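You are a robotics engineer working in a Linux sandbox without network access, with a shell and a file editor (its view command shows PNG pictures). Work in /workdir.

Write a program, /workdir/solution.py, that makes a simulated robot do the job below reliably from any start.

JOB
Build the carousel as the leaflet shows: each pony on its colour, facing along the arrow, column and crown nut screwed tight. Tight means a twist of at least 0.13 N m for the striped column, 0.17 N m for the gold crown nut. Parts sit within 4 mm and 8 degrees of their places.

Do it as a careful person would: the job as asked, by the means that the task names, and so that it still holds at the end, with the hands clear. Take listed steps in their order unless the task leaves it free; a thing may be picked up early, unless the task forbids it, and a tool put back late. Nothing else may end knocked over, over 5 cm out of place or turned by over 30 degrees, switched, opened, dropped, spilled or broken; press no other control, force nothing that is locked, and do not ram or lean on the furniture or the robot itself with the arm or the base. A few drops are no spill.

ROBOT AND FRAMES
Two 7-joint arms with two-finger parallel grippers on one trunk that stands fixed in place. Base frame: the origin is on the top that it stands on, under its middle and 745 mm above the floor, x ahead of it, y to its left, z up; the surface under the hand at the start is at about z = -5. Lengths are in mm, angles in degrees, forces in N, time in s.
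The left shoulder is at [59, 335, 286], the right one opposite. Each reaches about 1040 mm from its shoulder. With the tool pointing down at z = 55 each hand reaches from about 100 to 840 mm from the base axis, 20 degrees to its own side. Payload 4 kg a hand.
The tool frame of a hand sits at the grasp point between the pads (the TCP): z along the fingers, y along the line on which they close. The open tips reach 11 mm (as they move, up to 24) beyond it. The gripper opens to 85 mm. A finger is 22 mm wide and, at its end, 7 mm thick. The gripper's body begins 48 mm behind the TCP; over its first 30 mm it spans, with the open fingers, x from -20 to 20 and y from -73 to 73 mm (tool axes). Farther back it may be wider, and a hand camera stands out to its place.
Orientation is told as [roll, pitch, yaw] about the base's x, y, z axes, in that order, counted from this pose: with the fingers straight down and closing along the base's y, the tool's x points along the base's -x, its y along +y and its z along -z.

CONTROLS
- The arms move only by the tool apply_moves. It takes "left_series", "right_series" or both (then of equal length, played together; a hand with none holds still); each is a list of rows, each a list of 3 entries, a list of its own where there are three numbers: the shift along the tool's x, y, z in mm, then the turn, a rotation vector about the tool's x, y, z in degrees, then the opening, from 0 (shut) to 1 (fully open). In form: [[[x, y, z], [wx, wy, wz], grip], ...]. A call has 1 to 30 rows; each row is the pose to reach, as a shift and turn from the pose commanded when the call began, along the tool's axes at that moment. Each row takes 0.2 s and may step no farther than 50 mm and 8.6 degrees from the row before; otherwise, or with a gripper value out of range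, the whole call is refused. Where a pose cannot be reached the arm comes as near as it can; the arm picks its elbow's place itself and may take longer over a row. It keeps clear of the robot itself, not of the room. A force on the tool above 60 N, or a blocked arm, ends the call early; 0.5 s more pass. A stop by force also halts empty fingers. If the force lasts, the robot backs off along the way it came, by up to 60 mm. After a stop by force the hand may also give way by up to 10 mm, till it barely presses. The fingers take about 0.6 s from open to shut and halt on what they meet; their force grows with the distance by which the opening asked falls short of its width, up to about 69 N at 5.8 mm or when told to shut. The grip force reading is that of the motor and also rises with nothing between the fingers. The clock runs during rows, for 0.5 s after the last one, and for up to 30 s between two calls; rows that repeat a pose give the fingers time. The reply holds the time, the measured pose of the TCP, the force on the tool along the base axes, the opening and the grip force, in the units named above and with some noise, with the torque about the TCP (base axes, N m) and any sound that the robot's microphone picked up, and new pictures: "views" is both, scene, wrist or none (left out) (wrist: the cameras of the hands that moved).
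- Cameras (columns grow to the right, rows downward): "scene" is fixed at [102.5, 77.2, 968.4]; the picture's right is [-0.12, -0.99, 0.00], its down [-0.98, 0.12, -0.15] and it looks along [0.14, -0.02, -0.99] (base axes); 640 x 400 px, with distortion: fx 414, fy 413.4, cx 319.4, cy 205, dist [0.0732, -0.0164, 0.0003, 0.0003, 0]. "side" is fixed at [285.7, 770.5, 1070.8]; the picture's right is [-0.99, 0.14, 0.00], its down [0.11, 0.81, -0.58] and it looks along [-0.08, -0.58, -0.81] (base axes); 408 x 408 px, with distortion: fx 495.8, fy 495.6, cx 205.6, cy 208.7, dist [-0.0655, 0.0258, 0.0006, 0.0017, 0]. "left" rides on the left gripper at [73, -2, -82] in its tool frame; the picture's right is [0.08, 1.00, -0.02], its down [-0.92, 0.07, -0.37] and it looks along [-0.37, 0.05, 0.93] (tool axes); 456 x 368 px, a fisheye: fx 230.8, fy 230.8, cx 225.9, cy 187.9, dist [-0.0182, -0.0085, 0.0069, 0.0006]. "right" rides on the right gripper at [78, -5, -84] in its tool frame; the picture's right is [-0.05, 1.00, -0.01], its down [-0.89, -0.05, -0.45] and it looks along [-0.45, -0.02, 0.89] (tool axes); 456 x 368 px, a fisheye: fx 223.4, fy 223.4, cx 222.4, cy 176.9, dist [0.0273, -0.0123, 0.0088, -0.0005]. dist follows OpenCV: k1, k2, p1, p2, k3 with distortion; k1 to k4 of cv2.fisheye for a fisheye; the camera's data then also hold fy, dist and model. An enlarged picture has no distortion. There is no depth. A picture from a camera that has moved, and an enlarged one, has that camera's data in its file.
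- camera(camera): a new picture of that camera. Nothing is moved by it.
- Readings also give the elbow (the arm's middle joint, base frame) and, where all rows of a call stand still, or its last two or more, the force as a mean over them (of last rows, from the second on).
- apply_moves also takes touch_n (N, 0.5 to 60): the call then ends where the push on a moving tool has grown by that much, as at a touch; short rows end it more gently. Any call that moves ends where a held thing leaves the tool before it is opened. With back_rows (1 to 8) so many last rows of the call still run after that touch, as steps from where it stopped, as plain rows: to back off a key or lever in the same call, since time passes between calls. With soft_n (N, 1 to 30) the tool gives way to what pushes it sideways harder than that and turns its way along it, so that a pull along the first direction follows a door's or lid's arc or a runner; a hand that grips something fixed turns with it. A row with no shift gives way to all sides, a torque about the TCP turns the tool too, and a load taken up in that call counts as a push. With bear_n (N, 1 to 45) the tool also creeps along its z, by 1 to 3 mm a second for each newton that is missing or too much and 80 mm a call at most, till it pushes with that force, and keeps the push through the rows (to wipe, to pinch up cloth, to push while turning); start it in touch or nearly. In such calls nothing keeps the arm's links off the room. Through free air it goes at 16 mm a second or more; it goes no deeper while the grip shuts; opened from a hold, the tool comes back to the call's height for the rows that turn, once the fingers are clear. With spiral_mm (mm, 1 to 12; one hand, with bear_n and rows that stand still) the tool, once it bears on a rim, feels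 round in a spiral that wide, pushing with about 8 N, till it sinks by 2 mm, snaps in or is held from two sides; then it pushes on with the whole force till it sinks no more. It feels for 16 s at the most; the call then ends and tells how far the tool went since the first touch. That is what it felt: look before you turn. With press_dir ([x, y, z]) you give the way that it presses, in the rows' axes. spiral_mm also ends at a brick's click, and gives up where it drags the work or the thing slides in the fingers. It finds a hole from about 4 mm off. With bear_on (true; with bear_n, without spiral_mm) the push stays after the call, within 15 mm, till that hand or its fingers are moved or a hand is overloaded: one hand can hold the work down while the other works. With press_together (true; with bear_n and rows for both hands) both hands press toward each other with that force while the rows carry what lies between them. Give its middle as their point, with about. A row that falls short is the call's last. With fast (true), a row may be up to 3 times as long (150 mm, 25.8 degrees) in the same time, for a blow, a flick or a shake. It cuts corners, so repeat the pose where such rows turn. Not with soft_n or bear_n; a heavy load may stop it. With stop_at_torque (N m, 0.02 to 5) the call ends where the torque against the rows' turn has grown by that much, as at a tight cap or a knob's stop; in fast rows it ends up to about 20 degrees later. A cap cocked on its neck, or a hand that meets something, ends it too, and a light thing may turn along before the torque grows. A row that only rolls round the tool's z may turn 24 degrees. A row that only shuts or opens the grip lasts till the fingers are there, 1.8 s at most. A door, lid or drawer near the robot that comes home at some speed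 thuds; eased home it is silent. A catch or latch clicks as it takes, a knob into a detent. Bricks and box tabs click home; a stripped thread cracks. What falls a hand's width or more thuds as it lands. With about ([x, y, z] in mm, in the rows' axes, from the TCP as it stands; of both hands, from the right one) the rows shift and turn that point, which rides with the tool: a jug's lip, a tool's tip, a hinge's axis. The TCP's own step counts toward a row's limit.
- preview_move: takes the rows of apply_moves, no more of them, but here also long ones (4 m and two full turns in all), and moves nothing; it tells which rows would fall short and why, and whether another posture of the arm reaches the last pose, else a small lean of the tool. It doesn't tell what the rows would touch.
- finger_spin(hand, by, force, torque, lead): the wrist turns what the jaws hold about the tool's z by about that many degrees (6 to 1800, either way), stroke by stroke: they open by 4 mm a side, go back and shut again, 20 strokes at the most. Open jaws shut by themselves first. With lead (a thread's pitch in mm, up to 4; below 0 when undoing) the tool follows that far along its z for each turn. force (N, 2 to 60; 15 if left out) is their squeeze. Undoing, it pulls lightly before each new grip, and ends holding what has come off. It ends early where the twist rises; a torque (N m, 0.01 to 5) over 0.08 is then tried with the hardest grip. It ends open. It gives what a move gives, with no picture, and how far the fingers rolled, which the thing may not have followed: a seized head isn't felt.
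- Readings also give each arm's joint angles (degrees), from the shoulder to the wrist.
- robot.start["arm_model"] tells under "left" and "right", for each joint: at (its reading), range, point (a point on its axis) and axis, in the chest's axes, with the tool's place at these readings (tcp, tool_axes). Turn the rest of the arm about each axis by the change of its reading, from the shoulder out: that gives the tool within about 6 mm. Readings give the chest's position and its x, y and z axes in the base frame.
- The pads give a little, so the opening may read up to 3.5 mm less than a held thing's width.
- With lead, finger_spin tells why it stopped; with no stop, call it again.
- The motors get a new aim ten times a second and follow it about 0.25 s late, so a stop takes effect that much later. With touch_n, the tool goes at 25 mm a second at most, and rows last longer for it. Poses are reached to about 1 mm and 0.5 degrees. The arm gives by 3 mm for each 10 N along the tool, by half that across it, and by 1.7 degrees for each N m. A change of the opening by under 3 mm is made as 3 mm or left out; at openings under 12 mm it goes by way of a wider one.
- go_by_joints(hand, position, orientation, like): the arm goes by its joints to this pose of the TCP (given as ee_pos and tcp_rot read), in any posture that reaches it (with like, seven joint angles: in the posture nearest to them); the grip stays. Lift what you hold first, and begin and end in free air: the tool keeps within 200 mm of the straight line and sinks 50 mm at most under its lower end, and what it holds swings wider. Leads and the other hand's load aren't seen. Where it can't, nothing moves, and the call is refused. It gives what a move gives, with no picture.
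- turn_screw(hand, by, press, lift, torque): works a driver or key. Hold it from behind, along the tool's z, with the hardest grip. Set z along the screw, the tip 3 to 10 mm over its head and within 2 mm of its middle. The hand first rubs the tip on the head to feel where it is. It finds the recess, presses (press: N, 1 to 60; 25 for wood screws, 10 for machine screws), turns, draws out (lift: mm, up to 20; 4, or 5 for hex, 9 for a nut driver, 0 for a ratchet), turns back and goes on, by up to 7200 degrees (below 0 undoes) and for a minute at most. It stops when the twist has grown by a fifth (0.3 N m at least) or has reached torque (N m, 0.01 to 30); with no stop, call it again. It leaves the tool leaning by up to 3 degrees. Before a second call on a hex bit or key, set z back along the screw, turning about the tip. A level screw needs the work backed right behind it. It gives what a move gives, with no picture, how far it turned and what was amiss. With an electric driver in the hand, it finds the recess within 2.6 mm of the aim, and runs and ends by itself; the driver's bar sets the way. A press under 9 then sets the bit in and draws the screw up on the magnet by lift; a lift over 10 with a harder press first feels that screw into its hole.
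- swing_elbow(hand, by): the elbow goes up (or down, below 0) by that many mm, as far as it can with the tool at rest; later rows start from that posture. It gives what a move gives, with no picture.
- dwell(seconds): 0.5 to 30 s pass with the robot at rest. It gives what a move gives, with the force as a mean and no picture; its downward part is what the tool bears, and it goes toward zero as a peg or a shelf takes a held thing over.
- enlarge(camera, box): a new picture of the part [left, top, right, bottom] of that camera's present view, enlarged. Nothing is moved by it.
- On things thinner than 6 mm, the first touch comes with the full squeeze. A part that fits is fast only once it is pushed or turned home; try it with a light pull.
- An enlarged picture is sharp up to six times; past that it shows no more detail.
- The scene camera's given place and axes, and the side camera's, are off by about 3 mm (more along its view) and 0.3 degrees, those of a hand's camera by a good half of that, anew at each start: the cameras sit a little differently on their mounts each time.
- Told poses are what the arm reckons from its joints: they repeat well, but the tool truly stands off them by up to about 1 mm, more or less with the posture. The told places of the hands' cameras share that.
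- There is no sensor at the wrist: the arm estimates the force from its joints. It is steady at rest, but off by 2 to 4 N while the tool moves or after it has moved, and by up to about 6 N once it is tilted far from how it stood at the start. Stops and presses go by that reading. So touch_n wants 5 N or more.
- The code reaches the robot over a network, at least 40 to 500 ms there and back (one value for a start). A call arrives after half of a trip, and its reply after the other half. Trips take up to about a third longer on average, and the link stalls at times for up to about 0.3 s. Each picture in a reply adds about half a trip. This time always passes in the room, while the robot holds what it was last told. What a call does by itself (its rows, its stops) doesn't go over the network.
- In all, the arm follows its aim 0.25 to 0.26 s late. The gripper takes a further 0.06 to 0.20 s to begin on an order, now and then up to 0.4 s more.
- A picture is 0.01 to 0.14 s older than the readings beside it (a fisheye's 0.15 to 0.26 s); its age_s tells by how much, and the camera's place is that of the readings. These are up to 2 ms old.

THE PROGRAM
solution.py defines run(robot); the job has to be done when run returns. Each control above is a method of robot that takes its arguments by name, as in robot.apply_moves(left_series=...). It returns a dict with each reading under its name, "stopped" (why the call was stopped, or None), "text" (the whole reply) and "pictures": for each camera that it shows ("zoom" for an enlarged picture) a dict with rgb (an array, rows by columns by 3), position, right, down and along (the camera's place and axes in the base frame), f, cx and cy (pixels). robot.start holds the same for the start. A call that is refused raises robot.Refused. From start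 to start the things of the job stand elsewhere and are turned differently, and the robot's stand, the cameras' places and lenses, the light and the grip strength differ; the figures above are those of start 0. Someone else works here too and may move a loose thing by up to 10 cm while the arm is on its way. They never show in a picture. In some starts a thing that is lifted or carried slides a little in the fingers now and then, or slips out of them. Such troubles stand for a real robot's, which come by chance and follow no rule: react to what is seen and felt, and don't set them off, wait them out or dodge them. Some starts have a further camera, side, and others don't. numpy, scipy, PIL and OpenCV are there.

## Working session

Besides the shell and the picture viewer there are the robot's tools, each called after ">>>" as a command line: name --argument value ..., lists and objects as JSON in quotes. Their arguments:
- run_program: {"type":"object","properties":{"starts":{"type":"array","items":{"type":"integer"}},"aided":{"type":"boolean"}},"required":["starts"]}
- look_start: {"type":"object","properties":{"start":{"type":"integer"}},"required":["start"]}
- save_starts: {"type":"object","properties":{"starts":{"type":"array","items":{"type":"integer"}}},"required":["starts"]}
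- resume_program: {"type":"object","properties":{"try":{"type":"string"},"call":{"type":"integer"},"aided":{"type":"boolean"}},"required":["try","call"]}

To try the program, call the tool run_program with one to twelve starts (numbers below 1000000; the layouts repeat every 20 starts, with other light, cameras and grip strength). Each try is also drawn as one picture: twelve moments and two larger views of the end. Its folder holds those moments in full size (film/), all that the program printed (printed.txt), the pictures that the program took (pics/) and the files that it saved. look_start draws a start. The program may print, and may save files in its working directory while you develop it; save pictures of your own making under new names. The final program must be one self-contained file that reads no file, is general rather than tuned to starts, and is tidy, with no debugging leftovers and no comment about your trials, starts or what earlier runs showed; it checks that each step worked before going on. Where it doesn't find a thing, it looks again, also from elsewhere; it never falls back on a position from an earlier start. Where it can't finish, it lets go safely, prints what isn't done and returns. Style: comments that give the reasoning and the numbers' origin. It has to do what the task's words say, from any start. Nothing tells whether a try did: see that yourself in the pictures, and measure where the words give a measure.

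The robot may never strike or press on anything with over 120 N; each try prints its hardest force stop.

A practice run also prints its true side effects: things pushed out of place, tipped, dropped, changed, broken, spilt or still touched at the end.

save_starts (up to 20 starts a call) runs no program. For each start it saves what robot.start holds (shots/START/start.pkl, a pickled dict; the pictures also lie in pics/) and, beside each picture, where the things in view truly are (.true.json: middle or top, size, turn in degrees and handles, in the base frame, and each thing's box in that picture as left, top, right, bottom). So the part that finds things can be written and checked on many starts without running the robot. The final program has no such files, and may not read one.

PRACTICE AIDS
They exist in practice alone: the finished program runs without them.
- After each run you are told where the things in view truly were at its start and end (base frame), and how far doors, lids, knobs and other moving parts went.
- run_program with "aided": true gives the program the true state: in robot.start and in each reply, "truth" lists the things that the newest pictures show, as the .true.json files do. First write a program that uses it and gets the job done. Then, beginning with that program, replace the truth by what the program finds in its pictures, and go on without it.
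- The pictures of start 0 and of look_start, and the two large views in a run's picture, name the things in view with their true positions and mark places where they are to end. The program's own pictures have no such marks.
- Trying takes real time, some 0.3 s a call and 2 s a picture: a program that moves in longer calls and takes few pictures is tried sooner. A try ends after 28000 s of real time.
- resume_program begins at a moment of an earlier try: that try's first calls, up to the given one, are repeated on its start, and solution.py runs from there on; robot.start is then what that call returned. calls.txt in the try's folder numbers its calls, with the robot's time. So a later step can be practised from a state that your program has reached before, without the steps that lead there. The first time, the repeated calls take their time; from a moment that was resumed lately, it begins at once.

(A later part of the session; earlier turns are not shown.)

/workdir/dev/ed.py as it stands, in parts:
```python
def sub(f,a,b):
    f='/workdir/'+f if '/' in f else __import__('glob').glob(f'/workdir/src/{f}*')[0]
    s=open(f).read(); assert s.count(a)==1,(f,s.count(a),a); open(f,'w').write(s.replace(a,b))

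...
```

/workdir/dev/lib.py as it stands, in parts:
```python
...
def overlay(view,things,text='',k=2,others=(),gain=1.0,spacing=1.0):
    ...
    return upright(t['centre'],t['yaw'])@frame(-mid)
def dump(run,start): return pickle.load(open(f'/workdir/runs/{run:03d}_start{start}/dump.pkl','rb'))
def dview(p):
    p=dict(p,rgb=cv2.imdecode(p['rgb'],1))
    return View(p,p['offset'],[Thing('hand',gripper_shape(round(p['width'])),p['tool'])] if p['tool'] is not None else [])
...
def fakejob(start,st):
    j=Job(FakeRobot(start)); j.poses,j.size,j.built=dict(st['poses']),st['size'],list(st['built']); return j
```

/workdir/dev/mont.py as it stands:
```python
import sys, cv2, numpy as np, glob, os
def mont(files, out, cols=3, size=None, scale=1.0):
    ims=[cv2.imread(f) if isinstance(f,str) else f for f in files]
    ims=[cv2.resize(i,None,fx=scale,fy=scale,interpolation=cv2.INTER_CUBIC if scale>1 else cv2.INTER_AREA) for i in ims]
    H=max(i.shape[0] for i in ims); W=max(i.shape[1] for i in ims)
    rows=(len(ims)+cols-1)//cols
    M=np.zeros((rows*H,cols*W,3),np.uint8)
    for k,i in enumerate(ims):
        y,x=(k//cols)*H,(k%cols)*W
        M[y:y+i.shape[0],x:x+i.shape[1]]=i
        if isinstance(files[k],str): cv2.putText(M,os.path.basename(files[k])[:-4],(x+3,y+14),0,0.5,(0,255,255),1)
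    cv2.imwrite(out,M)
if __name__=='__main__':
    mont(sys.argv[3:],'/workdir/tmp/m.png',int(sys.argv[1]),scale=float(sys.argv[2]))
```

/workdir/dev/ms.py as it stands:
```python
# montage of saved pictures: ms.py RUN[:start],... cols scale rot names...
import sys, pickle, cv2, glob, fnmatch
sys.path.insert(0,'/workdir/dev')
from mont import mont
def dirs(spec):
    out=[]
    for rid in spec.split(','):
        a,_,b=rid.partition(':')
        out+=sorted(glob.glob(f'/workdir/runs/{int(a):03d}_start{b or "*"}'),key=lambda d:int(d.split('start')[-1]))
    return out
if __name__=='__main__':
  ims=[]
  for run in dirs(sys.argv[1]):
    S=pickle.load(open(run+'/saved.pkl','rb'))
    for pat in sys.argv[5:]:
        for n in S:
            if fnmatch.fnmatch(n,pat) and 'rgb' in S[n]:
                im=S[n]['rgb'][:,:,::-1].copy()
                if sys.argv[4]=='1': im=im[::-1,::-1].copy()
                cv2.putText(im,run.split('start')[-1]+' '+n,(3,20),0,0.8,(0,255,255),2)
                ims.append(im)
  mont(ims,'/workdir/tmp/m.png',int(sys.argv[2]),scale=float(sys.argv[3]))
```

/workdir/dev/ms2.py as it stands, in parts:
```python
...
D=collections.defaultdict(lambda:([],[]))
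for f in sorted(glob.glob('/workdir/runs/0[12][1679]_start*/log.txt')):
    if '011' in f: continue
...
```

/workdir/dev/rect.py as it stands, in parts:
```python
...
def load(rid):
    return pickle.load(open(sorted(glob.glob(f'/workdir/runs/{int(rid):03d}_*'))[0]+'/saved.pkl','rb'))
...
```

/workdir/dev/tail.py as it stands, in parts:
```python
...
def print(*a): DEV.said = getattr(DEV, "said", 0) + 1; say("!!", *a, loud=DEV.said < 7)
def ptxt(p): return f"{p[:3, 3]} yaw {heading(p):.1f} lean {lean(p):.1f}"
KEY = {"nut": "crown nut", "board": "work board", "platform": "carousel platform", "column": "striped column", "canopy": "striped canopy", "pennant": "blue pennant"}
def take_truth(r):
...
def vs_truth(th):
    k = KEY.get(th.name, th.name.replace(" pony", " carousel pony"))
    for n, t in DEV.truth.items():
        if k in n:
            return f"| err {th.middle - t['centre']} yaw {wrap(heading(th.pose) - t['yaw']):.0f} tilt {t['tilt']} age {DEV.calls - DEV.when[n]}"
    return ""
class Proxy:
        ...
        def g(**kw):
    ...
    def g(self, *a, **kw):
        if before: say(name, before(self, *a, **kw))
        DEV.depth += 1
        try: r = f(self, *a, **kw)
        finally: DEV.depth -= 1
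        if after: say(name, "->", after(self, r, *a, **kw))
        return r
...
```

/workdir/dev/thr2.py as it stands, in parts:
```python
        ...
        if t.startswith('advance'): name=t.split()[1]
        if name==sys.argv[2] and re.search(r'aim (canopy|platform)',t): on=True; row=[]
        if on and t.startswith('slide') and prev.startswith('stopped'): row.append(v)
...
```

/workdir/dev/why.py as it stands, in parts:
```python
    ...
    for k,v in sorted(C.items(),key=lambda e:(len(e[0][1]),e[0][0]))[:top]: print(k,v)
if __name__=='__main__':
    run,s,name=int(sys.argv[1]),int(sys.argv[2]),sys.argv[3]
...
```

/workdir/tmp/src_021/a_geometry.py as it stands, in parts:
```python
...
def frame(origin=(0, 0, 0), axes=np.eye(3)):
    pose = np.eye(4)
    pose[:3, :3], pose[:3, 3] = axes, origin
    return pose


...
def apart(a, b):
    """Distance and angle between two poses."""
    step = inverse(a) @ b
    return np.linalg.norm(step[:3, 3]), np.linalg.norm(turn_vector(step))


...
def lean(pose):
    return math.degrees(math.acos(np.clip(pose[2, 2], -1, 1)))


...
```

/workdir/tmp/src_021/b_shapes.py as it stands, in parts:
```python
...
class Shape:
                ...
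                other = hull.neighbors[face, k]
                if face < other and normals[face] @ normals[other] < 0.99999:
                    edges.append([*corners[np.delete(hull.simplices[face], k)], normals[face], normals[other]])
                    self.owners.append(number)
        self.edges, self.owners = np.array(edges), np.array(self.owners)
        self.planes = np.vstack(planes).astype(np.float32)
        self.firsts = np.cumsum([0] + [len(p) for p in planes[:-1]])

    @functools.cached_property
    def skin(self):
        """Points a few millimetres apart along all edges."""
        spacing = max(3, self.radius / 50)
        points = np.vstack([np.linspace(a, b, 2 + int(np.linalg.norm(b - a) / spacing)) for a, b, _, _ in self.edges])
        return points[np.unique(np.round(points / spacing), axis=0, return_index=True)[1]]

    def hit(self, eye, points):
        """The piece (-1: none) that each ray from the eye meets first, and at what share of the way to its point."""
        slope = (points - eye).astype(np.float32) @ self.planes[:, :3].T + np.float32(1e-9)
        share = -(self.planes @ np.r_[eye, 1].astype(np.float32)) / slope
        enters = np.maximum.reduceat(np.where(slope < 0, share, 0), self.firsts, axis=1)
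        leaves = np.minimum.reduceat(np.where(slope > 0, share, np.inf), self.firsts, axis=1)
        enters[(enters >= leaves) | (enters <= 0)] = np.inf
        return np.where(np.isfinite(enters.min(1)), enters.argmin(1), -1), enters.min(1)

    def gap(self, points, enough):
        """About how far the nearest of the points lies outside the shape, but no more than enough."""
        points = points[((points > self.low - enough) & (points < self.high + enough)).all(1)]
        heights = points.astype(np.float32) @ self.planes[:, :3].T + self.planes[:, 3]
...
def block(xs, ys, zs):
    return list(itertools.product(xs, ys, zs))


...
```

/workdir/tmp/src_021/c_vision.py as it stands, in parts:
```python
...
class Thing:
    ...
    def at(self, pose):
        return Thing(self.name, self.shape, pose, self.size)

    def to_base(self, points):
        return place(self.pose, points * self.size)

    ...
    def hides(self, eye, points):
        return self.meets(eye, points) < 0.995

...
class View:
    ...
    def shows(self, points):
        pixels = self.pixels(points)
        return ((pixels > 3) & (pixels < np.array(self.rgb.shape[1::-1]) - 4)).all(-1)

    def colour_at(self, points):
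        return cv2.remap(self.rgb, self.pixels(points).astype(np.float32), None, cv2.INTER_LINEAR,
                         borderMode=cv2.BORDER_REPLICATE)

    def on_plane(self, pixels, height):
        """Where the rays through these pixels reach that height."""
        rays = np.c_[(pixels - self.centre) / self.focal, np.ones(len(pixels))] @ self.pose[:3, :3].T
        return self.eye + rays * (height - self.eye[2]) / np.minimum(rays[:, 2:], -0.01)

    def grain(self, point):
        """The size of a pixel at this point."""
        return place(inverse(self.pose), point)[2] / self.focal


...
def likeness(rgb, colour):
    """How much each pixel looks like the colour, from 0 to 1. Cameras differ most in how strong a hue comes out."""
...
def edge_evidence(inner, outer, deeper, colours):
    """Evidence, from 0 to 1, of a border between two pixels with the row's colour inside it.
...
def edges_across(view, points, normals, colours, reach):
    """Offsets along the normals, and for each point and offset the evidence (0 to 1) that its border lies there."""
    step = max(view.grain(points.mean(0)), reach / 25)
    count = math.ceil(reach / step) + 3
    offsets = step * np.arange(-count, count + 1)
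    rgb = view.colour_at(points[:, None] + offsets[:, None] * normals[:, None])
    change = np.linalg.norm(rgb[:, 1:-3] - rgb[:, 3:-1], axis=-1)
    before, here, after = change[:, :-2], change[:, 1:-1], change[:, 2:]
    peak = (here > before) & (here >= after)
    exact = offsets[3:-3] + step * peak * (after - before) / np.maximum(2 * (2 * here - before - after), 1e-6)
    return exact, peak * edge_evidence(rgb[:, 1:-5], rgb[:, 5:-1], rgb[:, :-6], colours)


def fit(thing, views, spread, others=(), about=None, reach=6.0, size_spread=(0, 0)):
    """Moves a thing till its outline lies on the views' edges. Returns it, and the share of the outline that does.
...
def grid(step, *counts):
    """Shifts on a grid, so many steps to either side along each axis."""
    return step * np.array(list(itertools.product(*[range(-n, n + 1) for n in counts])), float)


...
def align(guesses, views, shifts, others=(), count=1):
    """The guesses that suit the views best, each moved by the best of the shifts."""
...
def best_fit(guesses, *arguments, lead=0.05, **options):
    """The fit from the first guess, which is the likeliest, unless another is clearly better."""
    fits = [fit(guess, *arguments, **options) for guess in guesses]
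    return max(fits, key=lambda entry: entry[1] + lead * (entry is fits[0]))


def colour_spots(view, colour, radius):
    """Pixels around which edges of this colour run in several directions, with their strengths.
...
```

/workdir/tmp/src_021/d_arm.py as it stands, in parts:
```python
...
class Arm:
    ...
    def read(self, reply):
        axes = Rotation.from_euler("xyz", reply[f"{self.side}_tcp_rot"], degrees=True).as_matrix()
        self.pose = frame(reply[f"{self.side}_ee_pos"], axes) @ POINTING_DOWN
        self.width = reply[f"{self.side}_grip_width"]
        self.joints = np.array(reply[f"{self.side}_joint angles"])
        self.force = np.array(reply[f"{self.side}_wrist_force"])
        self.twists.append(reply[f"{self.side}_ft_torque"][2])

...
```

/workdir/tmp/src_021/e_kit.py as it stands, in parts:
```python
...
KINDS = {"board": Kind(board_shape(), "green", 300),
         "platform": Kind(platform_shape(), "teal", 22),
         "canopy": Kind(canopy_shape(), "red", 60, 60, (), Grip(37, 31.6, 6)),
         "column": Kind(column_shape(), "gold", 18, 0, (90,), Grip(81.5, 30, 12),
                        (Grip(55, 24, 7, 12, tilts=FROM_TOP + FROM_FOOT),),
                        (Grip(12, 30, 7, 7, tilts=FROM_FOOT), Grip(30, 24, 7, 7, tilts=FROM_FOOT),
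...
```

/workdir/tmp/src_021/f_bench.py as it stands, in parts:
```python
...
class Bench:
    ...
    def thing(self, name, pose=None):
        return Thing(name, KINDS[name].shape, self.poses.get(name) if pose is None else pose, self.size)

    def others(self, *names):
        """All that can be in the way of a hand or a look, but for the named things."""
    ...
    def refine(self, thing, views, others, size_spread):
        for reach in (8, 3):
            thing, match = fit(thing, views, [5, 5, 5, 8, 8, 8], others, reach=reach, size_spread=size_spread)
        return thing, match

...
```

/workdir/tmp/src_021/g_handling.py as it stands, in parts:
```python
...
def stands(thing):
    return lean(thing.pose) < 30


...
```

View /workdir/tmp/m.png

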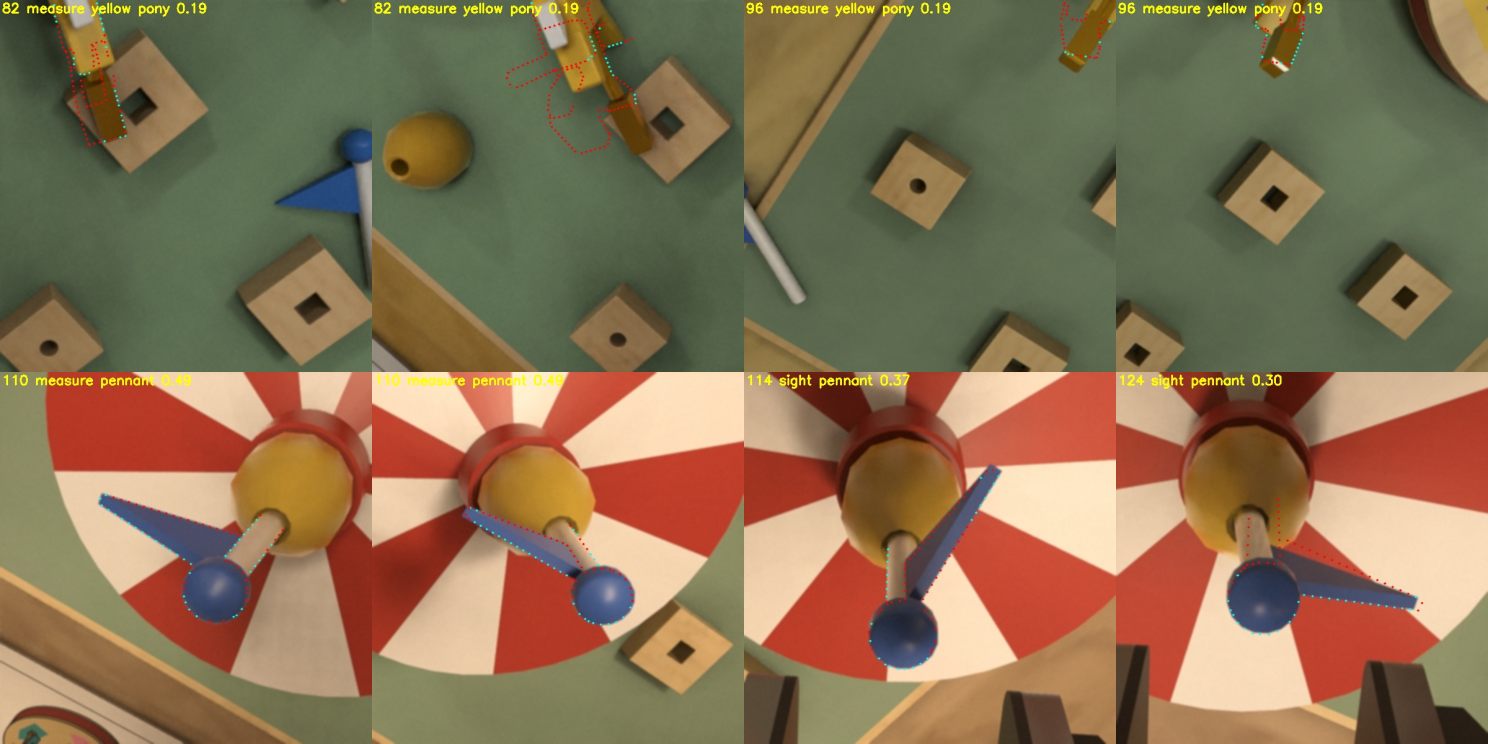

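```bash
cd /workdir; cat dev/tspot.py; cat > dev/tfit.py <<'E'
# benchmark of close fits: tfit.py [variant file]
from lib import *
import re,collections
KEY = {"nut": "crown nut", "platform": "carousel platform", "column": "striped column", "canopy": "striped canopy", "pennant": "blue pennant"}
def cases():
    out=[]
    for d in sorted(glob.glob('/workdir/runs/021_start*')+glob.glob('/workdir/runs/017_start*')):
        D=pickle.load(open(d+'/dump.pkl','rb')); V=D['views']; ks=sorted(V); done=set()
        for l in open(d+'/log.txt'):
            m=re.match(r'\[ *(\d+) +[\d.]+\] +fit#(\d+) (measure|sight) ([a-z ]+) m=([\d.]+) moved.*err \[(.*?)\].* age (\d+)',l)
            if not m or m[4]=='board' or int(m[7])>3 or np.linalg.norm([float(x) for x in m[6].split()])>4: continue
            c=int(m[1]); name=m[4]
            if (c,name) in done or c not in V: continue
            done.add((c,name)); i=ks.index(c)
            if m[3]=='measure':
                if i+1>=len(ks): continue
                vs=[V[ks[i-1]],V[c]]; st=V[ks[i+1]]['state']
            else: vs=[V[c]]; st=V[c]['state']
            k=KEY.get(name,name.replace(' pony',' carousel pony')); t=[t for v in vs for t in v['truth'] or [] if k in t['name']]
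            if name in st['poses'] and t: out.append((d.split('/')[-1],c,m[3],name,vs,st,t[-1]))
    return out
if __name__=='__main__':
    if not os.path.exists('/workdir/tmp/cases.pkl'): pickle.dump(cases(),open('/workdir/tmp/cases.pkl','wb'))
    C=pickle.load(open('/workdir/tmp/cases.pkl','rb')); R=collections.defaultdict(list)
    import lib
    if len(sys.argv)>2: exec(open(sys.argv[2]).read(),lib.__dict__)
    j=fakejob(0,C[0][5])
    for n,(d,c,who,name,vs,st,t) in enumerate(C):
        if name.split()[-1] not in sys.argv[1] or ('pony' in name and n%3): continue
        j.poses,j.size,j.built=dict(st['poses']),st['size'],list(st['built']); views=[dview(v) for v in vs]; th=j.thing(name)
        if np.linalg.norm(th.middle-t['centre'])>5: continue
        o,m=j.refine(th,views,j.others(name),(0,0)) if who=='measure' else lib.fit(th,views,[3,3,.3,1,1,3],j.others(name),reach=4)
        R[who,name.split()[-1],'up' if stands(o) else 'lies'].append([m,*(o.middle-t['centre']),lean(o.pose)-t['tilt']])
    for k,v in sorted(R.items()):
        v=np.array(v); print(k,len(v),'m low',np.sort(v[:,0])[:4],'med %.2f'%np.median(v[:,0]),'bias',v[:,1:].mean(0),'sd',v[:,1:].std(0))
E
cd dev; time python3 tfit.py nut,pennant,pony
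```

```text
# tspot.py : survey's scene views of all dumps -> spot all ponies; then dropped cases
exec(open('/workdir/dev/lib.py').read())
def job_at(run,s,k):
    D=dump(run,s)['views']; return D,fakejob(s,D[k]['state'])
for run,s in [(16,x) for x in (1,3,4,5,6,7,11,12,13,15,18,19)]+[(17,8),(13,0),(13,2)]:
    DD=dump(run,s); D=DD['views']; st=DD['states'][[k for k in DD['states'] if k!='start'][0]]; j=fakejob(s,st)
    ks=sorted(D)[:6]; V=[dview(D[k]) for k in ks]; out=[]
    for c in PONY_COLOURS:
        th=j.thing(c+' pony'); v=max(V,key=lambda v:v.shows(th.to_base(th.shape.corners)).sum())
        rgb=v.colour_at(th.to_base(np.array([p.mean(0) for n,p in th.shape.pieces if n==c]))[:,None]+grid(1.5,1,1,1))
        L={r:likeness(rgb,r).mean() for r in PONY_COLOURS}; out.append(f"{c} {L.pop(c):.2f}/{max(L.values()):.2f}")
    print(run,s,out)
D,j=job_at(17,4,473); ks=[k for k in D if 472<k<=478]; t=time.time(); th,m=j.spot('purple pony',[dview(D[k]) for k in ks]); print(m,th.middle,lean(th.pose),time.time()-t)
for k in (487,490,493):
    th,m=j.spot('purple pony',[dview(D[k])]); print(k,m,th and th.middle)
('measure', 'nut', 'lies') 29 m low [0.58 0.59 0.62 0.64] med 0.69 bias [-0.38  0.39 -0.38 -0.36] sd [0.61 0.71 0.78 2.06]
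('measure', 'nut', 'up') 54 m low [0.36 0.41 0.45 0.46] med 0.64 bias [-0.1  -0.22 -1.18  0.85] sd [0.79 0.65 0.65 0.62]
('measure', 'pennant', 'lies') 18 m low [0.62 0.64 0.68 0.69] med 0.74 bias [-0.27  0.16 -0.88  0.37] sd [1.06 0.96 0.81 1.13]
('measure', 'pennant', 'up') 13 m low [0.4  0.43 0.45 0.55] med 0.66 bias [0.26 0.51 0.05 0.61] sd [0.7  0.48 0.62 1.15]
('measure', 'pony', 'lies') 7 m low [0.53 0.59 0.63 0.64] med 0.64 bias [-0.84 -0.69 -1.41 -0.01] sd [0.58 0.43 1.   0.69]
('measure', 'pony', 'up') 58 m low [0.54 0.6  0.62 0.62] med 0.70 bias [-0.4   0.24 -1.21 -0.08] sd [0.79 0.57 0.65 0.27]
('sight', 'nut', 'lies') 27 m low [0.53 0.53 0.57 0.57] med 0.67 bias [-0.47  0.28 -0.4  -0.15] sd [1.15 1.13 0.72 2.13]
('sight', 'nut', 'up') 22 m low [0.5  0.54 0.56 0.58] med 0.66 bias [ 0.29 -0.29 -1.14  0.94] sd [0.67 0.45 0.59 0.49]
('sight', 'pennant', 'lies') 17 m low [0.49 0.62 0.65 0.71] med 0.73 bias [ 0.13  0.1  -0.74  0.59] sd [1.08 0.85 0.74 1.04]
('sight', 'pennant', 'up') 13 m low [0.27 0.33 0.45 0.47] med 0.60 bias [-0.47  0.25  0.08  0.61] sd [0.81 0.82 0.61 1.1 ]
('sight', 'pony', 'lies') 2 m low [0.71 0.74] med 0.73 bias [ 0.08 -0.74 -0.14 -0.21] sd [0.61 1.72 0.13 0.11]
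('sight', 'pony', 'up') 14 m low [0.71 0.72 0.77 0.78] med 0.82 bias [ 0.52  0.1  -1.74  0.12] sd [0.96 0.78 0.35 0.25]
real	0m24.422s
user	0m23.703s
sys	0m0.291s
```

```bash
cd /workdir/dev; cat > v1.py <<'E'
def edges_across(view, points, normals, colours, reach):
    step = max(view.grain(points.mean(0)), reach / 25)
    count = math.ceil(reach / step) + 3
    offsets = step * np.arange(-count, count + 1)
    rgb = view.colour_at(points[:, None] + offsets[:, None] * normals[:, None])
    deep = view.colour_at(points[:, None] + (offsets[3:-3, None]-max(3*step,float(os.environ['DEEP']))) * normals[:, None])
    change = np.linalg.norm(rgb[:, 1:-3] - rgb[:, 3:-1], axis=-1)
    before, here, after = change[:, :-2], change[:, 1:-1], change[:, 2:]
    peak = (here > before) & (here >= after)
    exact = offsets[3:-3] + step * peak * (after - before) / np.maximum(2 * (2 * here - before - after), 1e-6)
    return exact, peak * edge_evidence(rgb[:, 1:-5], rgb[:, 5:-1], deep, colours)
E
DEEP=0.8 python3 tfit.py nut,pennant v1.py & DEEP=1.2 python3 tfit.py nut,pennant,pony v1.py > ../tmp/o2; wait; echo; cat ../tmp/o2
```

```text
('measure', 'nut', 'lies') 29 m low [0.6  0.6  0.62 0.64] med 0.69 bias [-0.38  0.42 -0.39 -0.17] sd [0.62 0.72 0.81 1.92]
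('measure', 'nut', 'up') 54 m low [0.41 0.48 0.51 0.52] med 0.68 bias [-0.09 -0.21 -1.17  0.78] sd [0.79 0.64 0.68 0.56]
('measure', 'pennant', 'lies') 18 m low [0.62 0.66 0.68 0.69] med 0.75 bias [-0.27  0.16 -0.88  0.39] sd [1.06 0.95 0.81 1.08]
('measure', 'pennant', 'up') 13 m low [0.46 0.5  0.53 0.6 ] med 0.70 bias [ 0.26  0.53 -0.01  0.6 ] sd [0.68 0.49 0.62 1.12]
('sight', 'nut', 'lies') 27 m low [0.54 0.57 0.59 0.6 ] med 0.68 bias [-0.44  0.26 -0.39 -0.13] sd [1.1  1.15 0.74 2.17]
('sight', 'nut', 'up') 22 m low [0.6  0.63 0.64 0.64] med 0.72 bias [ 0.23 -0.27 -1.11  0.87] sd [0.67 0.44 0.59 0.49]
('sight', 'pennant', 'lies') 17 m low [0.54 0.64 0.66 0.74] med 0.76 bias [ 0.14  0.11 -0.73  0.62] sd [1.06 0.84 0.74 1.  ]
('sight', 'pennant', 'up') 13 m low [0.37 0.44 0.53 0.55] med 0.67 bias [-0.39  0.23  0.09  0.6 ] sd [0.77 0.79 0.62 1.11]

('measure', 'nut', 'lies') 29 m low [0.59 0.61 0.64 0.64] med 0.69 bias [-0.37  0.4  -0.38  0.06] sd [0.64 0.71 0.78 2.01]
('measure', 'nut', 'up') 54 m low [0.47 0.53 0.59 0.6 ] med 0.71 bias [-0.1  -0.2  -1.15  0.72] sd [0.77 0.64 0.65 0.47]
('measure', 'pennant', 'lies') 18 m low [0.61 0.7  0.7  0.7 ] med 0.77 bias [-0.28  0.15 -0.95  0.49] sd [1.09 0.96 0.69 1.11]
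('measure', 'pennant', 'up') 13 m low [0.48 0.55 0.57 0.63] med 0.71 bias [ 0.24  0.55 -0.01  0.57] sd [0.65 0.52 0.58 1.04]
('measure', 'pony', 'lies') 7 m low [0.53 0.59 0.63 0.64] med 0.64 bias [-0.84 -0.69 -1.4   0.02] sd [0.57 0.42 1.   0.71]
('measure', 'pony', 'up') 58 m low [0.57 0.61 0.61 0.61] med 0.70 bias [-0.4   0.24 -1.21 -0.08] sd [0.8  0.58 0.65 0.26]
('sight', 'nut', 'lies') 27 m low [0.45 0.57 0.62 0.65] med 0.70 bias [-0.44  0.26 -0.38 -0.12] sd [1.12 1.13 0.73 2.22]
('sight', 'nut', 'up') 22 m low [0.65 0.67 0.7  0.7 ] med 0.74 bias [ 0.2  -0.25 -1.11  0.86] sd [0.65 0.44 0.59 0.5 ]
('sight', 'pennant', 'lies') 17 m low [0.51 0.63 0.65 0.75] med 0.78 bias [ 0.14  0.1  -0.72  0.57] sd [1.04 0.84 0.73 1.06]
('sight', 'pennant', 'up') 13 m low [0.4  0.47 0.57 0.6 ] med 0.69 bias [-0.35  0.22  0.09  0.6 ] sd [0.75 0.78 0.62 1.11]
('sight', 'pony', 'lies') 2 m low [0.73 0.74] med 0.74 bias [ 0.08 -0.74 -0.13 -0.16] sd [0.61 1.71 0.14 0.04]
('sight', 'pony', 'up') 14 m low [0.71 0.73 0.75 0.78] med 0.82 bias [ 0.52  0.09 -1.74  0.12] sd [0.96 0.78 0.35 0.26]
```

```bash
cd /workdir; cat dev/ed.py; cat dev/x_drop.py; cat > /tmp/e1.py <<'E'
import sys; sys.path.insert(0,'/workdir/dev')
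from ed import *
sub('c','''    return exact, peak * edge_evidence(rgb[:, 1:-5], rgb[:, 5:-1], rgb[:, :-6], colours)
''','''    inside = offsets[3:-3, None] - max(3 * step, 1.2)    # a part's very rim mirrors the room
    deeper = view.colour_at(points[:, None] + inside * normals[:, None])
    return exact, peak * edge_evidence(rgb[:, 1:-5], rgb[:, 5:-1], deeper, colours)
''')
sub('b','''    def hit(self, eye, points):''','''    @functools.cached_property
    def filling(self):
        """Points strewn through the shape, and the piece that each lies in."""
        points = np.random.default_rng(0).uniform(self.low, self.high, (3000, 3))
        depths = np.maximum.reduceat(points @ self.planes[:, :3].T + self.planes[:, 3], self.firsts, axis=1)
        inside = np.flatnonzero(depths.min(1) < 0)[:150]
        return points[inside], depths[inside].argmin(1)

    def anchor(self, colour):
        return np.vstack([corners for name, corners in self.pieces if name == colour]).mean(0)

    def hit(self, eye, points):''')
open('/workdir/src/c_vision.py','a').write('''

def tumble(thing, views, colour, points):
    """Guesses for a thing in any attitude, its piece of that colour near one of the points.

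    The best of many random poses climb, in ever smaller steps, to where the thing covers most of its own colours.
    """
    random, (marks, pieces) = np.random.default_rng(0), thing.shape.filling
    colours, kinds = np.unique(thing.shape.colours[pieces], return_inverse=True)
    anchor = thing.shape.anchor(colour) * thing.size
    charts = [np.stack([cv2.GaussianBlur(likeness(view.rgb, name), (0, 0), 1 / view.grain(points[0])) for name in colours])
              for view in views]

    def cover(turns, origins):
        cloud, total = origins[:, None] + (marks * thing.size - anchor) @ turns.inv().as_matrix(), 0
        for view, chart in zip(views, charts):
            pixels = view.pixels(cloud).clip(0, np.array(chart.shape[:0:-1]) - 1).astype(int)
            spread = pixels - pixels.mean(1, keepdims=True)
            extent = np.abs(np.linalg.det(spread.transpose(0, 2, 1) @ spread))**0.25
            total += extent * (chart[kinds, pixels[..., 1], pixels[..., 0]].mean(1) - CUT)
        return total

    turns, origins = Rotation.from_quat(random.normal(size=(8000, 4))), random.normal(random.choice(points, 8000), 3)
    best = np.argsort(cover(turns, origins))[-40:]
    for stride in np.geomspace(4, 0.7, 12):
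        steps = random.normal(0, stride, (2, 40 * 25, 3)) * (np.arange(40 * 25) % 25 > 0)[:, None]
        turns = Rotation.from_rotvec(3 * steps[0], degrees=True) * turns[best.repeat(25)]
        origins = origins[best.repeat(25)] + steps[1]
        best = cover(turns, origins).reshape(40, 25).argmax(1) + 25 * np.arange(40)
    return [thing.at(frame(origins[k], turns[k].as_matrix()) @ frame(-anchor)) for k in best]
CUT=0.35
''')
E
python3 /tmp/e1.py; cat > dev/ttum.py <<'E'
from lib import *
import lib
lib.CUT=float(sys.argv[1])
KEY = {"nut": "crown nut", "column": "striped column", "canopy": "striped canopy", "pennant": "blue pennant"}
ims=[]
for spec in sys.argv[2:]:
    run,s,name,a,b=spec.split(':'); name=name.replace('_',' '); V=dump(int(run),int(s))['views']; k=KEY.get(name,name.replace(' pony',' carousel pony'))
    for c in sorted(V):
        t=[t for t in V[c]['truth'] or [] if k in t['name']]
        if not int(a)<=c<=int(b) or not t: continue
        t=t[0]; v=dview(V[c]); j=fakejob(int(s),V[c]['state']); kind=KINDS[name]
        if not v.shows(np.add(t['centre'],block((-25,25),(-25,25),[0]))).all(): continue
        px,st=colour_spots(v,kind.colour,kind.patch); d=np.linalg.norm(px-v.pixels(np.array(t['centre'],float)),axis=1)*v.grain(np.array(t['centre']))
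        if not (d<45).any(): print(spec,c,'no spot'); continue
        p=px[np.argmax(st*(d<45))]; t0=time.time(); fl=j.poses['board'][2,3]
        G=tumble(j.thing(name),[v],kind.colour,np.array([v.on_plane(p[None],fl+h)[0] for h in (10,25,40)])); t1=time.time()
        G=align(G,[v],grid(1.5,1,1,0),j.others(name),count=4)
        th,m=best_fit(G,[v],[4,4,8,10,10,10],j.others(name),None,6,lead=0)
        print(spec,c,V[c]['side'],f"grain {v.grain(th.middle):.2f} rank {(st>st[np.argmax(st*(d<45))]).sum()} m {m:.2f}",th.middle-t['centre'],round(lean(th.pose)),t['tilt'],f"{t1-t0:.1f} {time.time()-t1:.1f}s")
        im=overlay(v,[th],'',1); u=v.pixels(np.array(t['centre'],float)); r=75/v.grain(np.array(t['centre'])); ims.append(cv2.resize(cv2.getRectSubPix(im,(int(2*r),int(2*r)),tuple(u)),(250,250)))
mont(ims,'/workdir/tmp/m.png',6)
E
cd dev; python3 ttum.py 0.35 21:38:yellow_pony:460:500 21:39:yellow_pony:695:740
```

```text
def sub(f,a,b):
    f='/workdir/'+f if '/' in f else __import__('glob').glob(f'/workdir/src/{f}*')[0]
    s=open(f).read(); assert s.count(a)==1,(f,s.count(a),a); open(f,'w').write(s.replace(a,b))

def cut(f,a,b,new):
    """replace from a up to (not including) b"""
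    import glob
    f=glob.glob(f'/workdir/src/{f}*')[0]; s=open(f).read(); i=s.index(a); j=s.index(b,i); open(f,'w').write(s[:i]+new+s[j:])

# test of the recovery code: the program itself lets parts go on their way
_rng = np.random.default_rng(); _names = ["column", "teal pony", "purple pony", "pink pony", "yellow pony", "canopy", "canopy", "nut", "pennant"]
DROPS = set(_rng.choice(_names, 2, replace=False))
_travel = Bench.travel
def _tr(s, arm, goal):
    if arm.load and arm.load.name in DROPS and (arm.load.name != "nut" or "canopy" in s.built):
        DROPS.discard(arm.load.name); share = _rng.uniform(0, 1)
        mid = frame(between(arm.pose, goal, share)[:3, 3], arm.pose[:3, :3]); mid[2, 3] = max(arm.pose[2, 3], goal[2, 3])
        while s.room(arm, mid, 15) < 15: mid[2, 3] += 15
        _travel(s, arm, mid); say("TESTDROP", arm.load.name, share, loud=True)
        for w in (arm.width + 5, 0):
            r = s.robot.apply_moves(**{arm.side + "_series": [[[0, 0, 0], [0, 0, 0], w / 85]] * 3})
        arm.play([arm.pose])
    _travel(s, arm, goal)
Bench.travel = _tr
21:38:yellow_pony:460:500 465 left grain 1.01 rank 7 m 0.39 [-0.02 11.89 14.22] 132 81 0.3 0.2s
21:38:yellow_pony:460:500 468 None grain 1.07 rank 4 m 0.43 [  8.53  13.86 -19.18] 116 81 0.3 0.2s
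21:38:yellow_pony:460:500 469 None grain 1.16 rank 5 m 0.50 [  2.31  -0.5  -12.76] 102 81 0.2 0.2s
21:38:yellow_pony:460:500 470 None grain 1.01 rank 4 m 0.53 [  4.45   4.42 -22.62] 114 81 0.3 0.2s
21:38:yellow_pony:460:500 475 left grain 0.95 rank 0 m 0.65 [-2.22  1.69 -5.18] 81 81 0.3 0.3s
21:38:yellow_pony:460:500 478 left grain 0.84 rank 8 m 0.37 [ 3.17 14.08  0.18] 60 81 0.2 0.2s
21:38:yellow_pony:460:500 484 left grain 0.27 rank 0 m 0.57 [ -6.67   3.21 -18.81] 91 81 0.3 0.2s
21:38:yellow_pony:460:500 487 left grain 0.24 rank 0 m 0.46 [ -3.85 -15.28  13.94] 93 81 0.2 0.3s
21:38:yellow_pony:460:500 493 left grain 1.06 rank 1 m 0.68 [-1.39  3.52 -4.4 ] 79 81 0.4 0.3s
21:38:yellow_pony:460:500 496 left grain 0.88 rank 4 m 0.38 [ 3.22 -7.54 19.72] 139 81 0.3 0.2s
21:39:yellow_pony:695:740 699 right grain 1.31 rank 1 m 0.62 [ -2.39   0.23 -11.04] 133 134 0.3 0.2s
21:39:yellow_pony:695:740 703 None grain 1.18 rank 2 m 0.00 [-7.16 -4.89 -2.73] 72 134 0.2 0.1s
21:39:yellow_pony:695:740 704 None grain 1.22 rank 1 m 0.00 [-2.87  1.9  -6.11] 56 134 0.3 0.1s
21:39:yellow_pony:695:740 705 None grain 1.15 rank 2 m 0.00 [  7.4    2.21 -31.43] 3 134 0.2 0.1s
21:39:yellow_pony:695:740 710 left grain 0.87 rank 1 m 0.76 [ -4.5    3.09 -10.8 ] 134 134 0.2 0.2s
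21:39:yellow_pony:695:740 713 left grain 1.01 rank 4 m 0.61 [ -8.38  10.85 -14.94] 113 134 0.2 0.2s
21:39:yellow_pony:695:740 719 left grain 0.30 rank 0 m 0.49 [ -9.03  13.89 -23.52] 97 134 0.2 0.3s
21:39:yellow_pony:695:740 722 left grain 0.27 rank 0 m 0.79 [-0.89  2.41 -0.38] 134 134 0.3 0.4s
```

View /workdir/tmp/m.png

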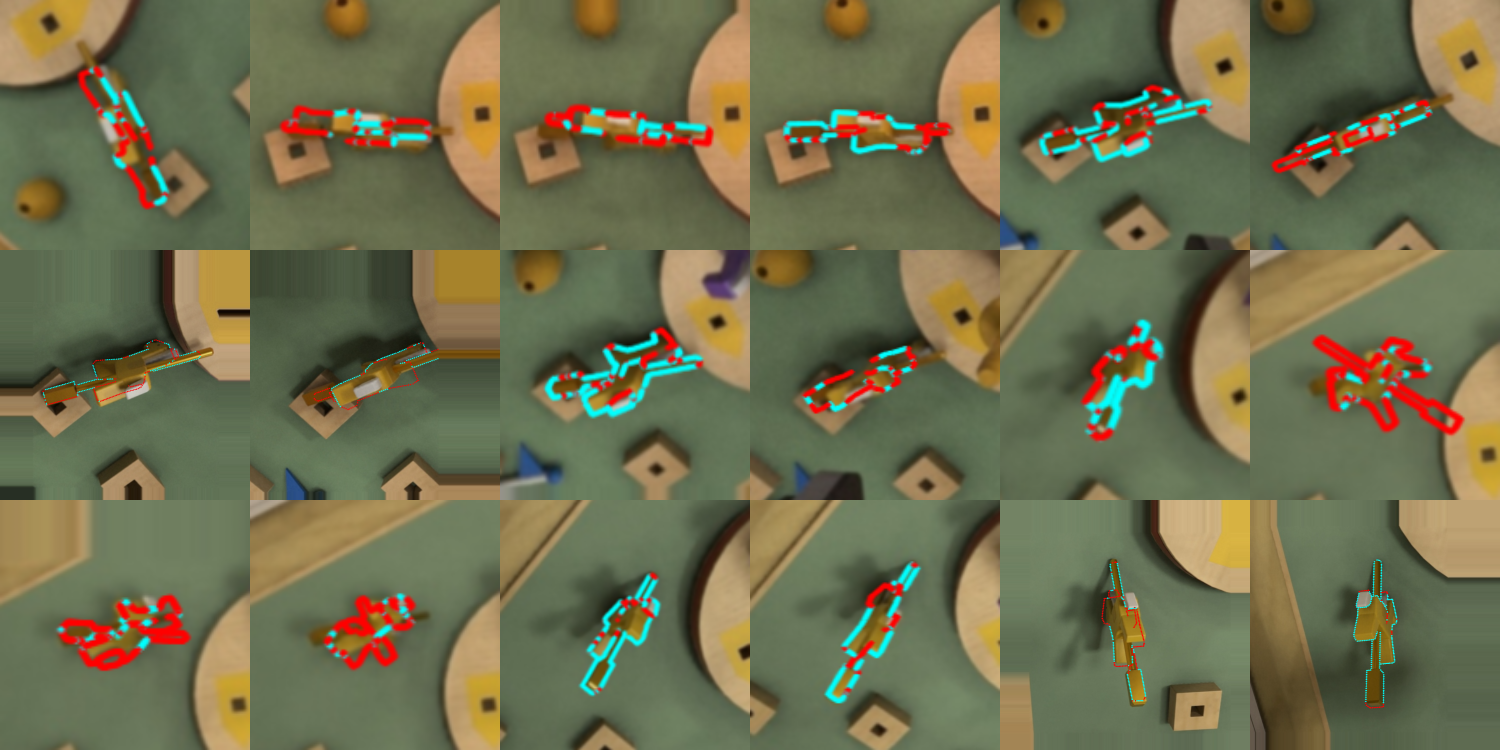

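```bash
cd /workdir/dev; cat > /tmp/t.py <<'E'
import sys; sys.path.insert(0,'/workdir/dev')
from lib import *
V=dump(21,39)['views']; j=fakejob(39,V[703]['state']); v=dview(V[703]); print(v.eye,[(o.name,o.hides(v.eye,np.array([[295.,45,30]]))) for o in j.others('yellow pony')])
for s in (1,20,22,27,29,30,32,34,36,37,38):
    V=dump(21,s)['views']; print(s,dview(V[min(V)]).eye,end=' ')
print()
for s,a,b in ((38,484,487),(39,719,722)):
    V=dump(21,s)['views']; j=fakejob(s,V[b]['state']); vs=[dview(V[a]),dview(V[b])]; name='yellow pony'; g=j.thing(name)
    t=[t for t in V[b]['truth'] if 'yellow' in t['name']][0]
    G=tumble(g,vs,'yellow',g.to_base(g.shape.anchor('yellow'))+grid(8,2,2,4))
    G=align(G,vs,grid(1.5,1,1,1),j.others(name),count=4)
    for x in G:
        th,m=j.refine(x,vs,j.others(name),(0,0)); print(s,round(m,2),th.middle-t['centre'],lean(th.pose),apart(x.pose,th.pose))
E
python3 /tmp/t.py
```

```text
[ -36.5   26.3 1013. ] [('trunk', array([ True])), ('board', array([False])), ('pennant', array([False])), ('platform', array([False])), ('canopy', array([False])), ('nut', array([False])), ('column', array([False])), ('teal pony', array([False])), ('purple pony', array([False])), ('pink pony', array([False])), ('board', array([False]))]
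1 [ 141.7 -143.8  988.5] 20 [ 128.5 -225.1  965.7] 22 [ 81.3  61.3 995.5] 27 [ 46.2 -49.4 995.8] 29 [ 19.8 113.8 979.7] 30 [  35.   113.  1001.6] 32 [  -3.1   45.4 1016.2] 34 [ 181.2    9.8 1054.6] 36 [ -19.5 -134.   989.5] 37 [  90.9 -111.8  980.3] 38 [-28.4  70.8 969.6] 
38 0.73 [-0.09  1.29 -1.5 ] 80.32396309336903 (np.float64(2.29307279348741), np.float64(6.9464347126386015))
38 0.34 [-3.88 -6.03 -4.47] 83.31545895827976 (np.float64(6.794170687669459), np.float64(9.837525896401866))
38 0.27 [-2.65 -5.17 -6.87] 10.143467118678752 (np.float64(7.69392646242805), np.float64(8.815446839158382))
38 0.36 [ -2.87   2.25 -14.07] 94.24857939392852 (np.float64(3.9350844767917), np.float64(18.36444571019064))
39 0.78 [-0.71  2.68 -1.14] 133.905419053283 (np.float64(1.3075602118568153), np.float64(2.512143428963799))
39 0.78 [-0.71  2.68 -1.15] 133.9038846537322 (np.float64(1.8185137013041368), np.float64(1.2825795277137768))
39 0.78 [-0.71  2.68 -1.14] 133.90321402153745 (np.float64(1.718462929300636), np.float64(4.522911132663973))
39 0.58 [-0.56  1.65 -0.34] 134.0257126366355 (np.float64(4.291737995462553), np.float64(6.535117594900901))
```

```bash
cd /workdir; python3 dev/pecks.py 21 39 225 600 150 | cut -c1-500 | grep -v spot | head -36; echo; python3 dev/pecks.py 21 29 1128 1420 150 | cut -c1-500 | grep -v spot | head -40
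```

```text
   pecks: 10/8:119:-25 10/8:119:-16 10/8:119:-6 10/8:119:4 10/8:119:-15 10/8:119:-17 10/8:119:0 10/8:119:-2 10/8:119:-16 10/8:119:-6 10/8:118:-7 10/8:118:-6 10/8:119:-6 10/8:118:-9 10/8:118:-6 10/8:118:-7 10/8:118:-8 10/8:118:10 |27.7 6/5:119:-5 |27.3 |27.3 10/8:118:-9 10/8:118:-2 10/8:118:-2 10/8:118:-14 10/8:118:-6 10/8:118:0 10/8:118:-7 10/8:118:1 10/8:118:-4 10/8:118:-9 10/8:117:-14 10/8:117:-6 10/8:117:-13 10/8:117:-1 10/8:117:-13 10/8:117:-1 10/8:117:-7 10/8:117:-6 10/8:117:-4 10/8:117:-16
310 screw -> set()
311 advance column
318 fit#27 measure column m=0.81 [217.3 -57.5 25.6] yaw 1.6 lean 0.3 | err [-2.4 -0.3 -1.2] yaw -59 tilt 0
318 measure -> True size [0.952 0.952 0.987]
318 fit#29 misfit platform m=0.38 [217.3 -57.5 25.4] yaw -86.0 lean 0.0 | err [-2.7 -0.5 0.3] yaw 15 tilt 0
318 misfit -> column [0. 0. -6.9] yaw 82.5 lean 0.3
318 advance teal pony
324 fit#30 measure teal pony m=0.72 [144.4 95.5 3.] yaw -81.3 lean 6.5 | err [-2.3 -0.4 -1.5] yaw -0 tilt 7
324 measure -> True size [0.952 0.952 0.987]
324 misfit -> teal pony [-47.9 213. -5.4] yaw -90.3 lean 6.5
324 plan -> left h89 tool [147.1 83.7 108.6] yaw 158.9 lean 173.5 to platform tool [225.3 -107.3 114.7] yaw -110.9 lean 180.0 cpu 102
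328 fit#32 sight teal pony m=0.86 [147.3 95.8 3.1] yaw -80.7 lean 6.7 | err [0.1 -0.3 -1.5] yaw 0 tilt 7
328 fit#33 sight teal pony m=0.86 [147.2 95.8 3.] yaw -80.8 lean 6.7 | err [0.1 -0.3 -1.5] yaw 0 tilt 7
332 set_fingers -> left 0.0 reads 4.7 gf 55.1
340 fit#34 check_load teal pony m=0.76 [225.2 -106.8 43.3] yaw 9.5 lean 0.5 | err [-0.2 1.8 -0.8] yaw 1 tilt 0
340 fit#35 check_load teal pony m=0.63 [225.5 -105.8 40.6] yaw 9.1 lean 0.2 | err [0.2 3.1 -3.6] yaw 0 tilt 0
340 fit#36 aim platform m=0.37 [220. -54.8 25.5] yaw -80.3 lean 0.0 | err [-0. 2.2 0.5] yaw 21 tilt 0
340 fit#37 aim platform m=0.37 [220. -54.8 25.5] yaw -80.2 lean 0.0 | err [-0. 2.2 0.5] yaw 21 tilt 0
343 fit#38 check_load teal pony m=0.76 [227.9 -104.5 43.5] yaw 10.1 lean 0.3 | err [0.7 1.5 -1.6] yaw 0 tilt 1
343 fit#39 check_load teal pony m=0.75 [227.9 -104.3 42.8] yaw 10.0 lean 0.3 | err [0.8 1.8 -2.4] yaw -0 tilt 1
343 fit#40 aim platform m=0.35 [220.2 -55.1 25.4] yaw -81.2 lean 0.0 | err [0.2 1.9 0.4] yaw 20 tilt 0
   pecks: @347 (227.9,-104.7) 131.3 131.2 131.4 131.3 131.2 131.4 131.3 131.5 131.1 131.4 131.3 131.3 132.6 132.4 132.6 132.5 132.7 132.6 136.9 136.8 136.8 136.7 136.9 136.9 136.9 136.9 136.8 136.8 136.8 136.9 136.6 136.7 136.7 136.6 136.7 136.9 136.7
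527 plan -> left h89 tool [231. -105.8 136.7] yaw -112.3 lean 179.3 to board tool [145.2 95.5 109.2] yaw 158.3 lean 179.4 cpu 104
533 fit#42 check_load teal pony m=0.60 [150.6 92.4 32.8] yaw -75.1 lean 5.5 | err [-1.5 0.6 1.5] yaw -0 tilt 5
533 fit#43 check_load teal pony m=0.64 [151.2 91.5 28.] yaw -75.5 lean 3.8 | err [0.7 -0.4 -3.2] yaw -0 tilt 5
533 fit#44 aim board m=0.63 [243.7 -54.4 2.7] yaw -80.9 lean 0.0 | err [0.7 -0.4 -1.4] yaw 0 tilt 0
536 fit#46 check_load teal pony m=0.75 [147.6 93. 32.7] yaw -80.6 lean 0.1 | err [-1.2 -0.7 0.6] yaw 0 tilt 1
536 fit#47 check_load teal pony m=0.77 [148.2 92.7 30.1] yaw -80.8 lean 0.6 | err [-0.2 -1.1 -2.] yaw 0 tilt 1
536 fit#48 aim board m=0.64 [243.1 -54.3 2.6] yaw -80.9 lean 0.0 | err [0.1 -0.3 -1.5] yaw 0 tilt 0
536 fit#49 aim board m=0.63 [243.1 -54.3 2.6] yaw -80.9 lean 0.0 | err [0.1 -0.3 -1.5] yaw 0 tilt 0
   pecks: @540 (150.6,93.7) 114.3
542 !! the teal pony does not go down
549 fit#50 measure platform m=0.49 [220.5 -57.7 25.1] yaw -86.0 lean 0.3 | err [0.4 -0.7 0.] yaw 15 tilt 0
549 fit#51 measure platform m=0.92 [220.4 -57.7 25.1] yaw -101.4 lean 0.3 | err [0.4 -0.7 0.] yaw -0 tilt 0
549 measure -> True size [0.952 0.952 0.987]

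1134 fit#150 measure canopy m=0.70 [287.8 55.4 96.5] yaw -108.9 lean 0.3 | err [0.7 1.3 -1.] yaw -180 tilt 0
1134 measure -> True size [0.946 0.946 1.004]
1134 advance pennant
1140 fit#152 measure pennant m=0.74 [403.1 240.2 -0.2] yaw -49.7 lean 87.9 | err [0.8 0.5 -1.7] yaw 0 tilt 87
1140 measure -> True size [0.946 0.946 1.004]
1140 misfit -> pennant [-212.2 49.2 -158.3] yaw 59.2 lean 87.9
1140 plan -> right h22 tool [388.9 228.1 22.6] yaw -139.4 lean 172.1 to nut tool [304.5 41. 177.6] yaw 139.4 lean 100.0 cpu 81
1147 fit#154 sight pennant m=0.77 [403. 240.1 0.3] yaw -49.5 lean 88.7 | err [0.8 0.3 -1.6] yaw 1 tilt 87
1151 set_fingers -> right 0.0 reads 5.7 gf 43.1
1158 fit#156 check_load pennant m=0.73 [286.8 54.3 191.2] yaw -138.7 lean 0.6 | err [-0.3 -0.1 -1.] yaw -1 tilt 2
1158 fit#158 aim nut m=0.55 [287.1 54.2 141.3] yaw -109.0 lean 0.0 | err [0.1 0.2 -1.6] yaw -116 tilt 0
   pecks: @1162 (303.9,39.6) 189.8 190.0 189.9 190.3 189.8 190.0 189.9 193.2 192.9 193.1 193.0 193.2 190.1 190.1 190.1 190.0 190.1 189.8 193.1 193.2 193.3 193.3 195.2 195.0 195.1 194.9 194.8 195.0 194.9 190.0 189.8 189.9 189.8 190.0 195.1 195.2 195.0
1342 plan -> right h22 tool [307.6 38.8 195.] yaw 142.5 lean 99.8 to board tool [388.9 228.9 22.9] yaw -139.4 lean 171.2 cpu 83
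1349 fit#160 check_load pennant m=0.78 [403.6 240.3 18.] yaw -51.0 lean 87.3 | err [-0.3 -1.1 0.7] yaw -1 tilt 87
1349 fit#161 check_load pennant m=0.65 [406.3 242.6 16.] yaw -50.4 lean 90.8 | err [2.5 1.2 -3.] yaw -0 tilt 87
   pecks: @1353 (387.5,228.2) 23.4
1355 !! the pennant does not go down
1362 fit#162 measure canopy m=0.70 [286.9 51.7 97.5] yaw -108.7 lean 0.2 | err [0.9 -1.3 0.1] yaw -180 tilt 0
1362 measure -> True size [0.946 0.946 1.004]
1362 advance pennant
1371 fit#164 measure pennant m=0.74 [400.6 239.3 -0.6] yaw -49.1 lean 86.8 | err [-1.3 -1.7 -1.6] yaw -0 tilt 87
1371 measure -> True size [0.946 0.946 1.004]
1371 misfit -> pennant [-214.2 47.4 -159.8] yaw 59.6 lean 86.8
1371 plan -> left h22 tool [387. 227.3 22.5] yaw -138.6 lean 173.2 to nut tool [296.4 71.6 178.6] yaw -115.4 lean 100.0 cpu 86
1375 fit#166 sight pennant m=0.82 [403. 242.2 0.1] yaw -48.8 lean 87.9 | err [1.1 1.2 -1.4] yaw 0 tilt 87
   pecks: @1378 (388.8,229.3) 23.4 |5.7
1387 fit#168 check_load pennant m=0.70 [286.7 51.8 192.6] yaw -33.0 lean 1.0 | err [-0.4 -0.6 -0.7] yaw 0 tilt 1
1387 fit#169 check_load pennant m=0.58 [285.4 48.7 187.9] yaw -34.2 lean 4.6 | err [-2.7 -5.6 -5.5] yaw -1 tilt 1
1387 fit#170 aim nut m=0.59 [285.7 52.8 142.3] yaw -109.0 lean 0.0 | err [-0.3 0.8 -0.6] yaw -117 tilt 0
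   pecks: @1391 (295.9,73.2) 189.4
1393 advance pennant
1402 fit#172 measure pennant m=0.73 [287.2 53. 157.3] yaw -7.0 lean 1.7 | err [1.2 0.6 -0.4] yaw -1 tilt 2
1402 measure -> True size [0.946 0.946 1.004]
1402 fit#174 misfit nut m=0.35 [287.2 53.1 142.1] yaw -108.5 lean 0.0 | err [1.2 1.1 -0.9] yaw -116 tilt 0
1402 misfit -> pennant [0. 0. -1.9] yaw 101.7 lean 1.7
1402 plan -> left h53 tool [289.3 53. 230.] yaw 23.0 lean 178.3 to nut tool [287.2 53. 231.9] yaw 23.0 lean 180.0 cpu 88
1406 fit#175 sight pennant m=0.66 [285.1 51.5 157.4] yaw -6.6 lean 1.8 | err [-0.8 -1.2 -0.3] yaw -1 tilt 2
1406 fit#176 sight pennant m=0.67 [285. 51.4 157.4] yaw -6.5 lean 1.8 | err [-1. -1.2 -0.4] yaw -0 tilt 2
1410 set_fingers -> left 0.0 reads 11.2 gf 44.5
1413 advance pennant
```

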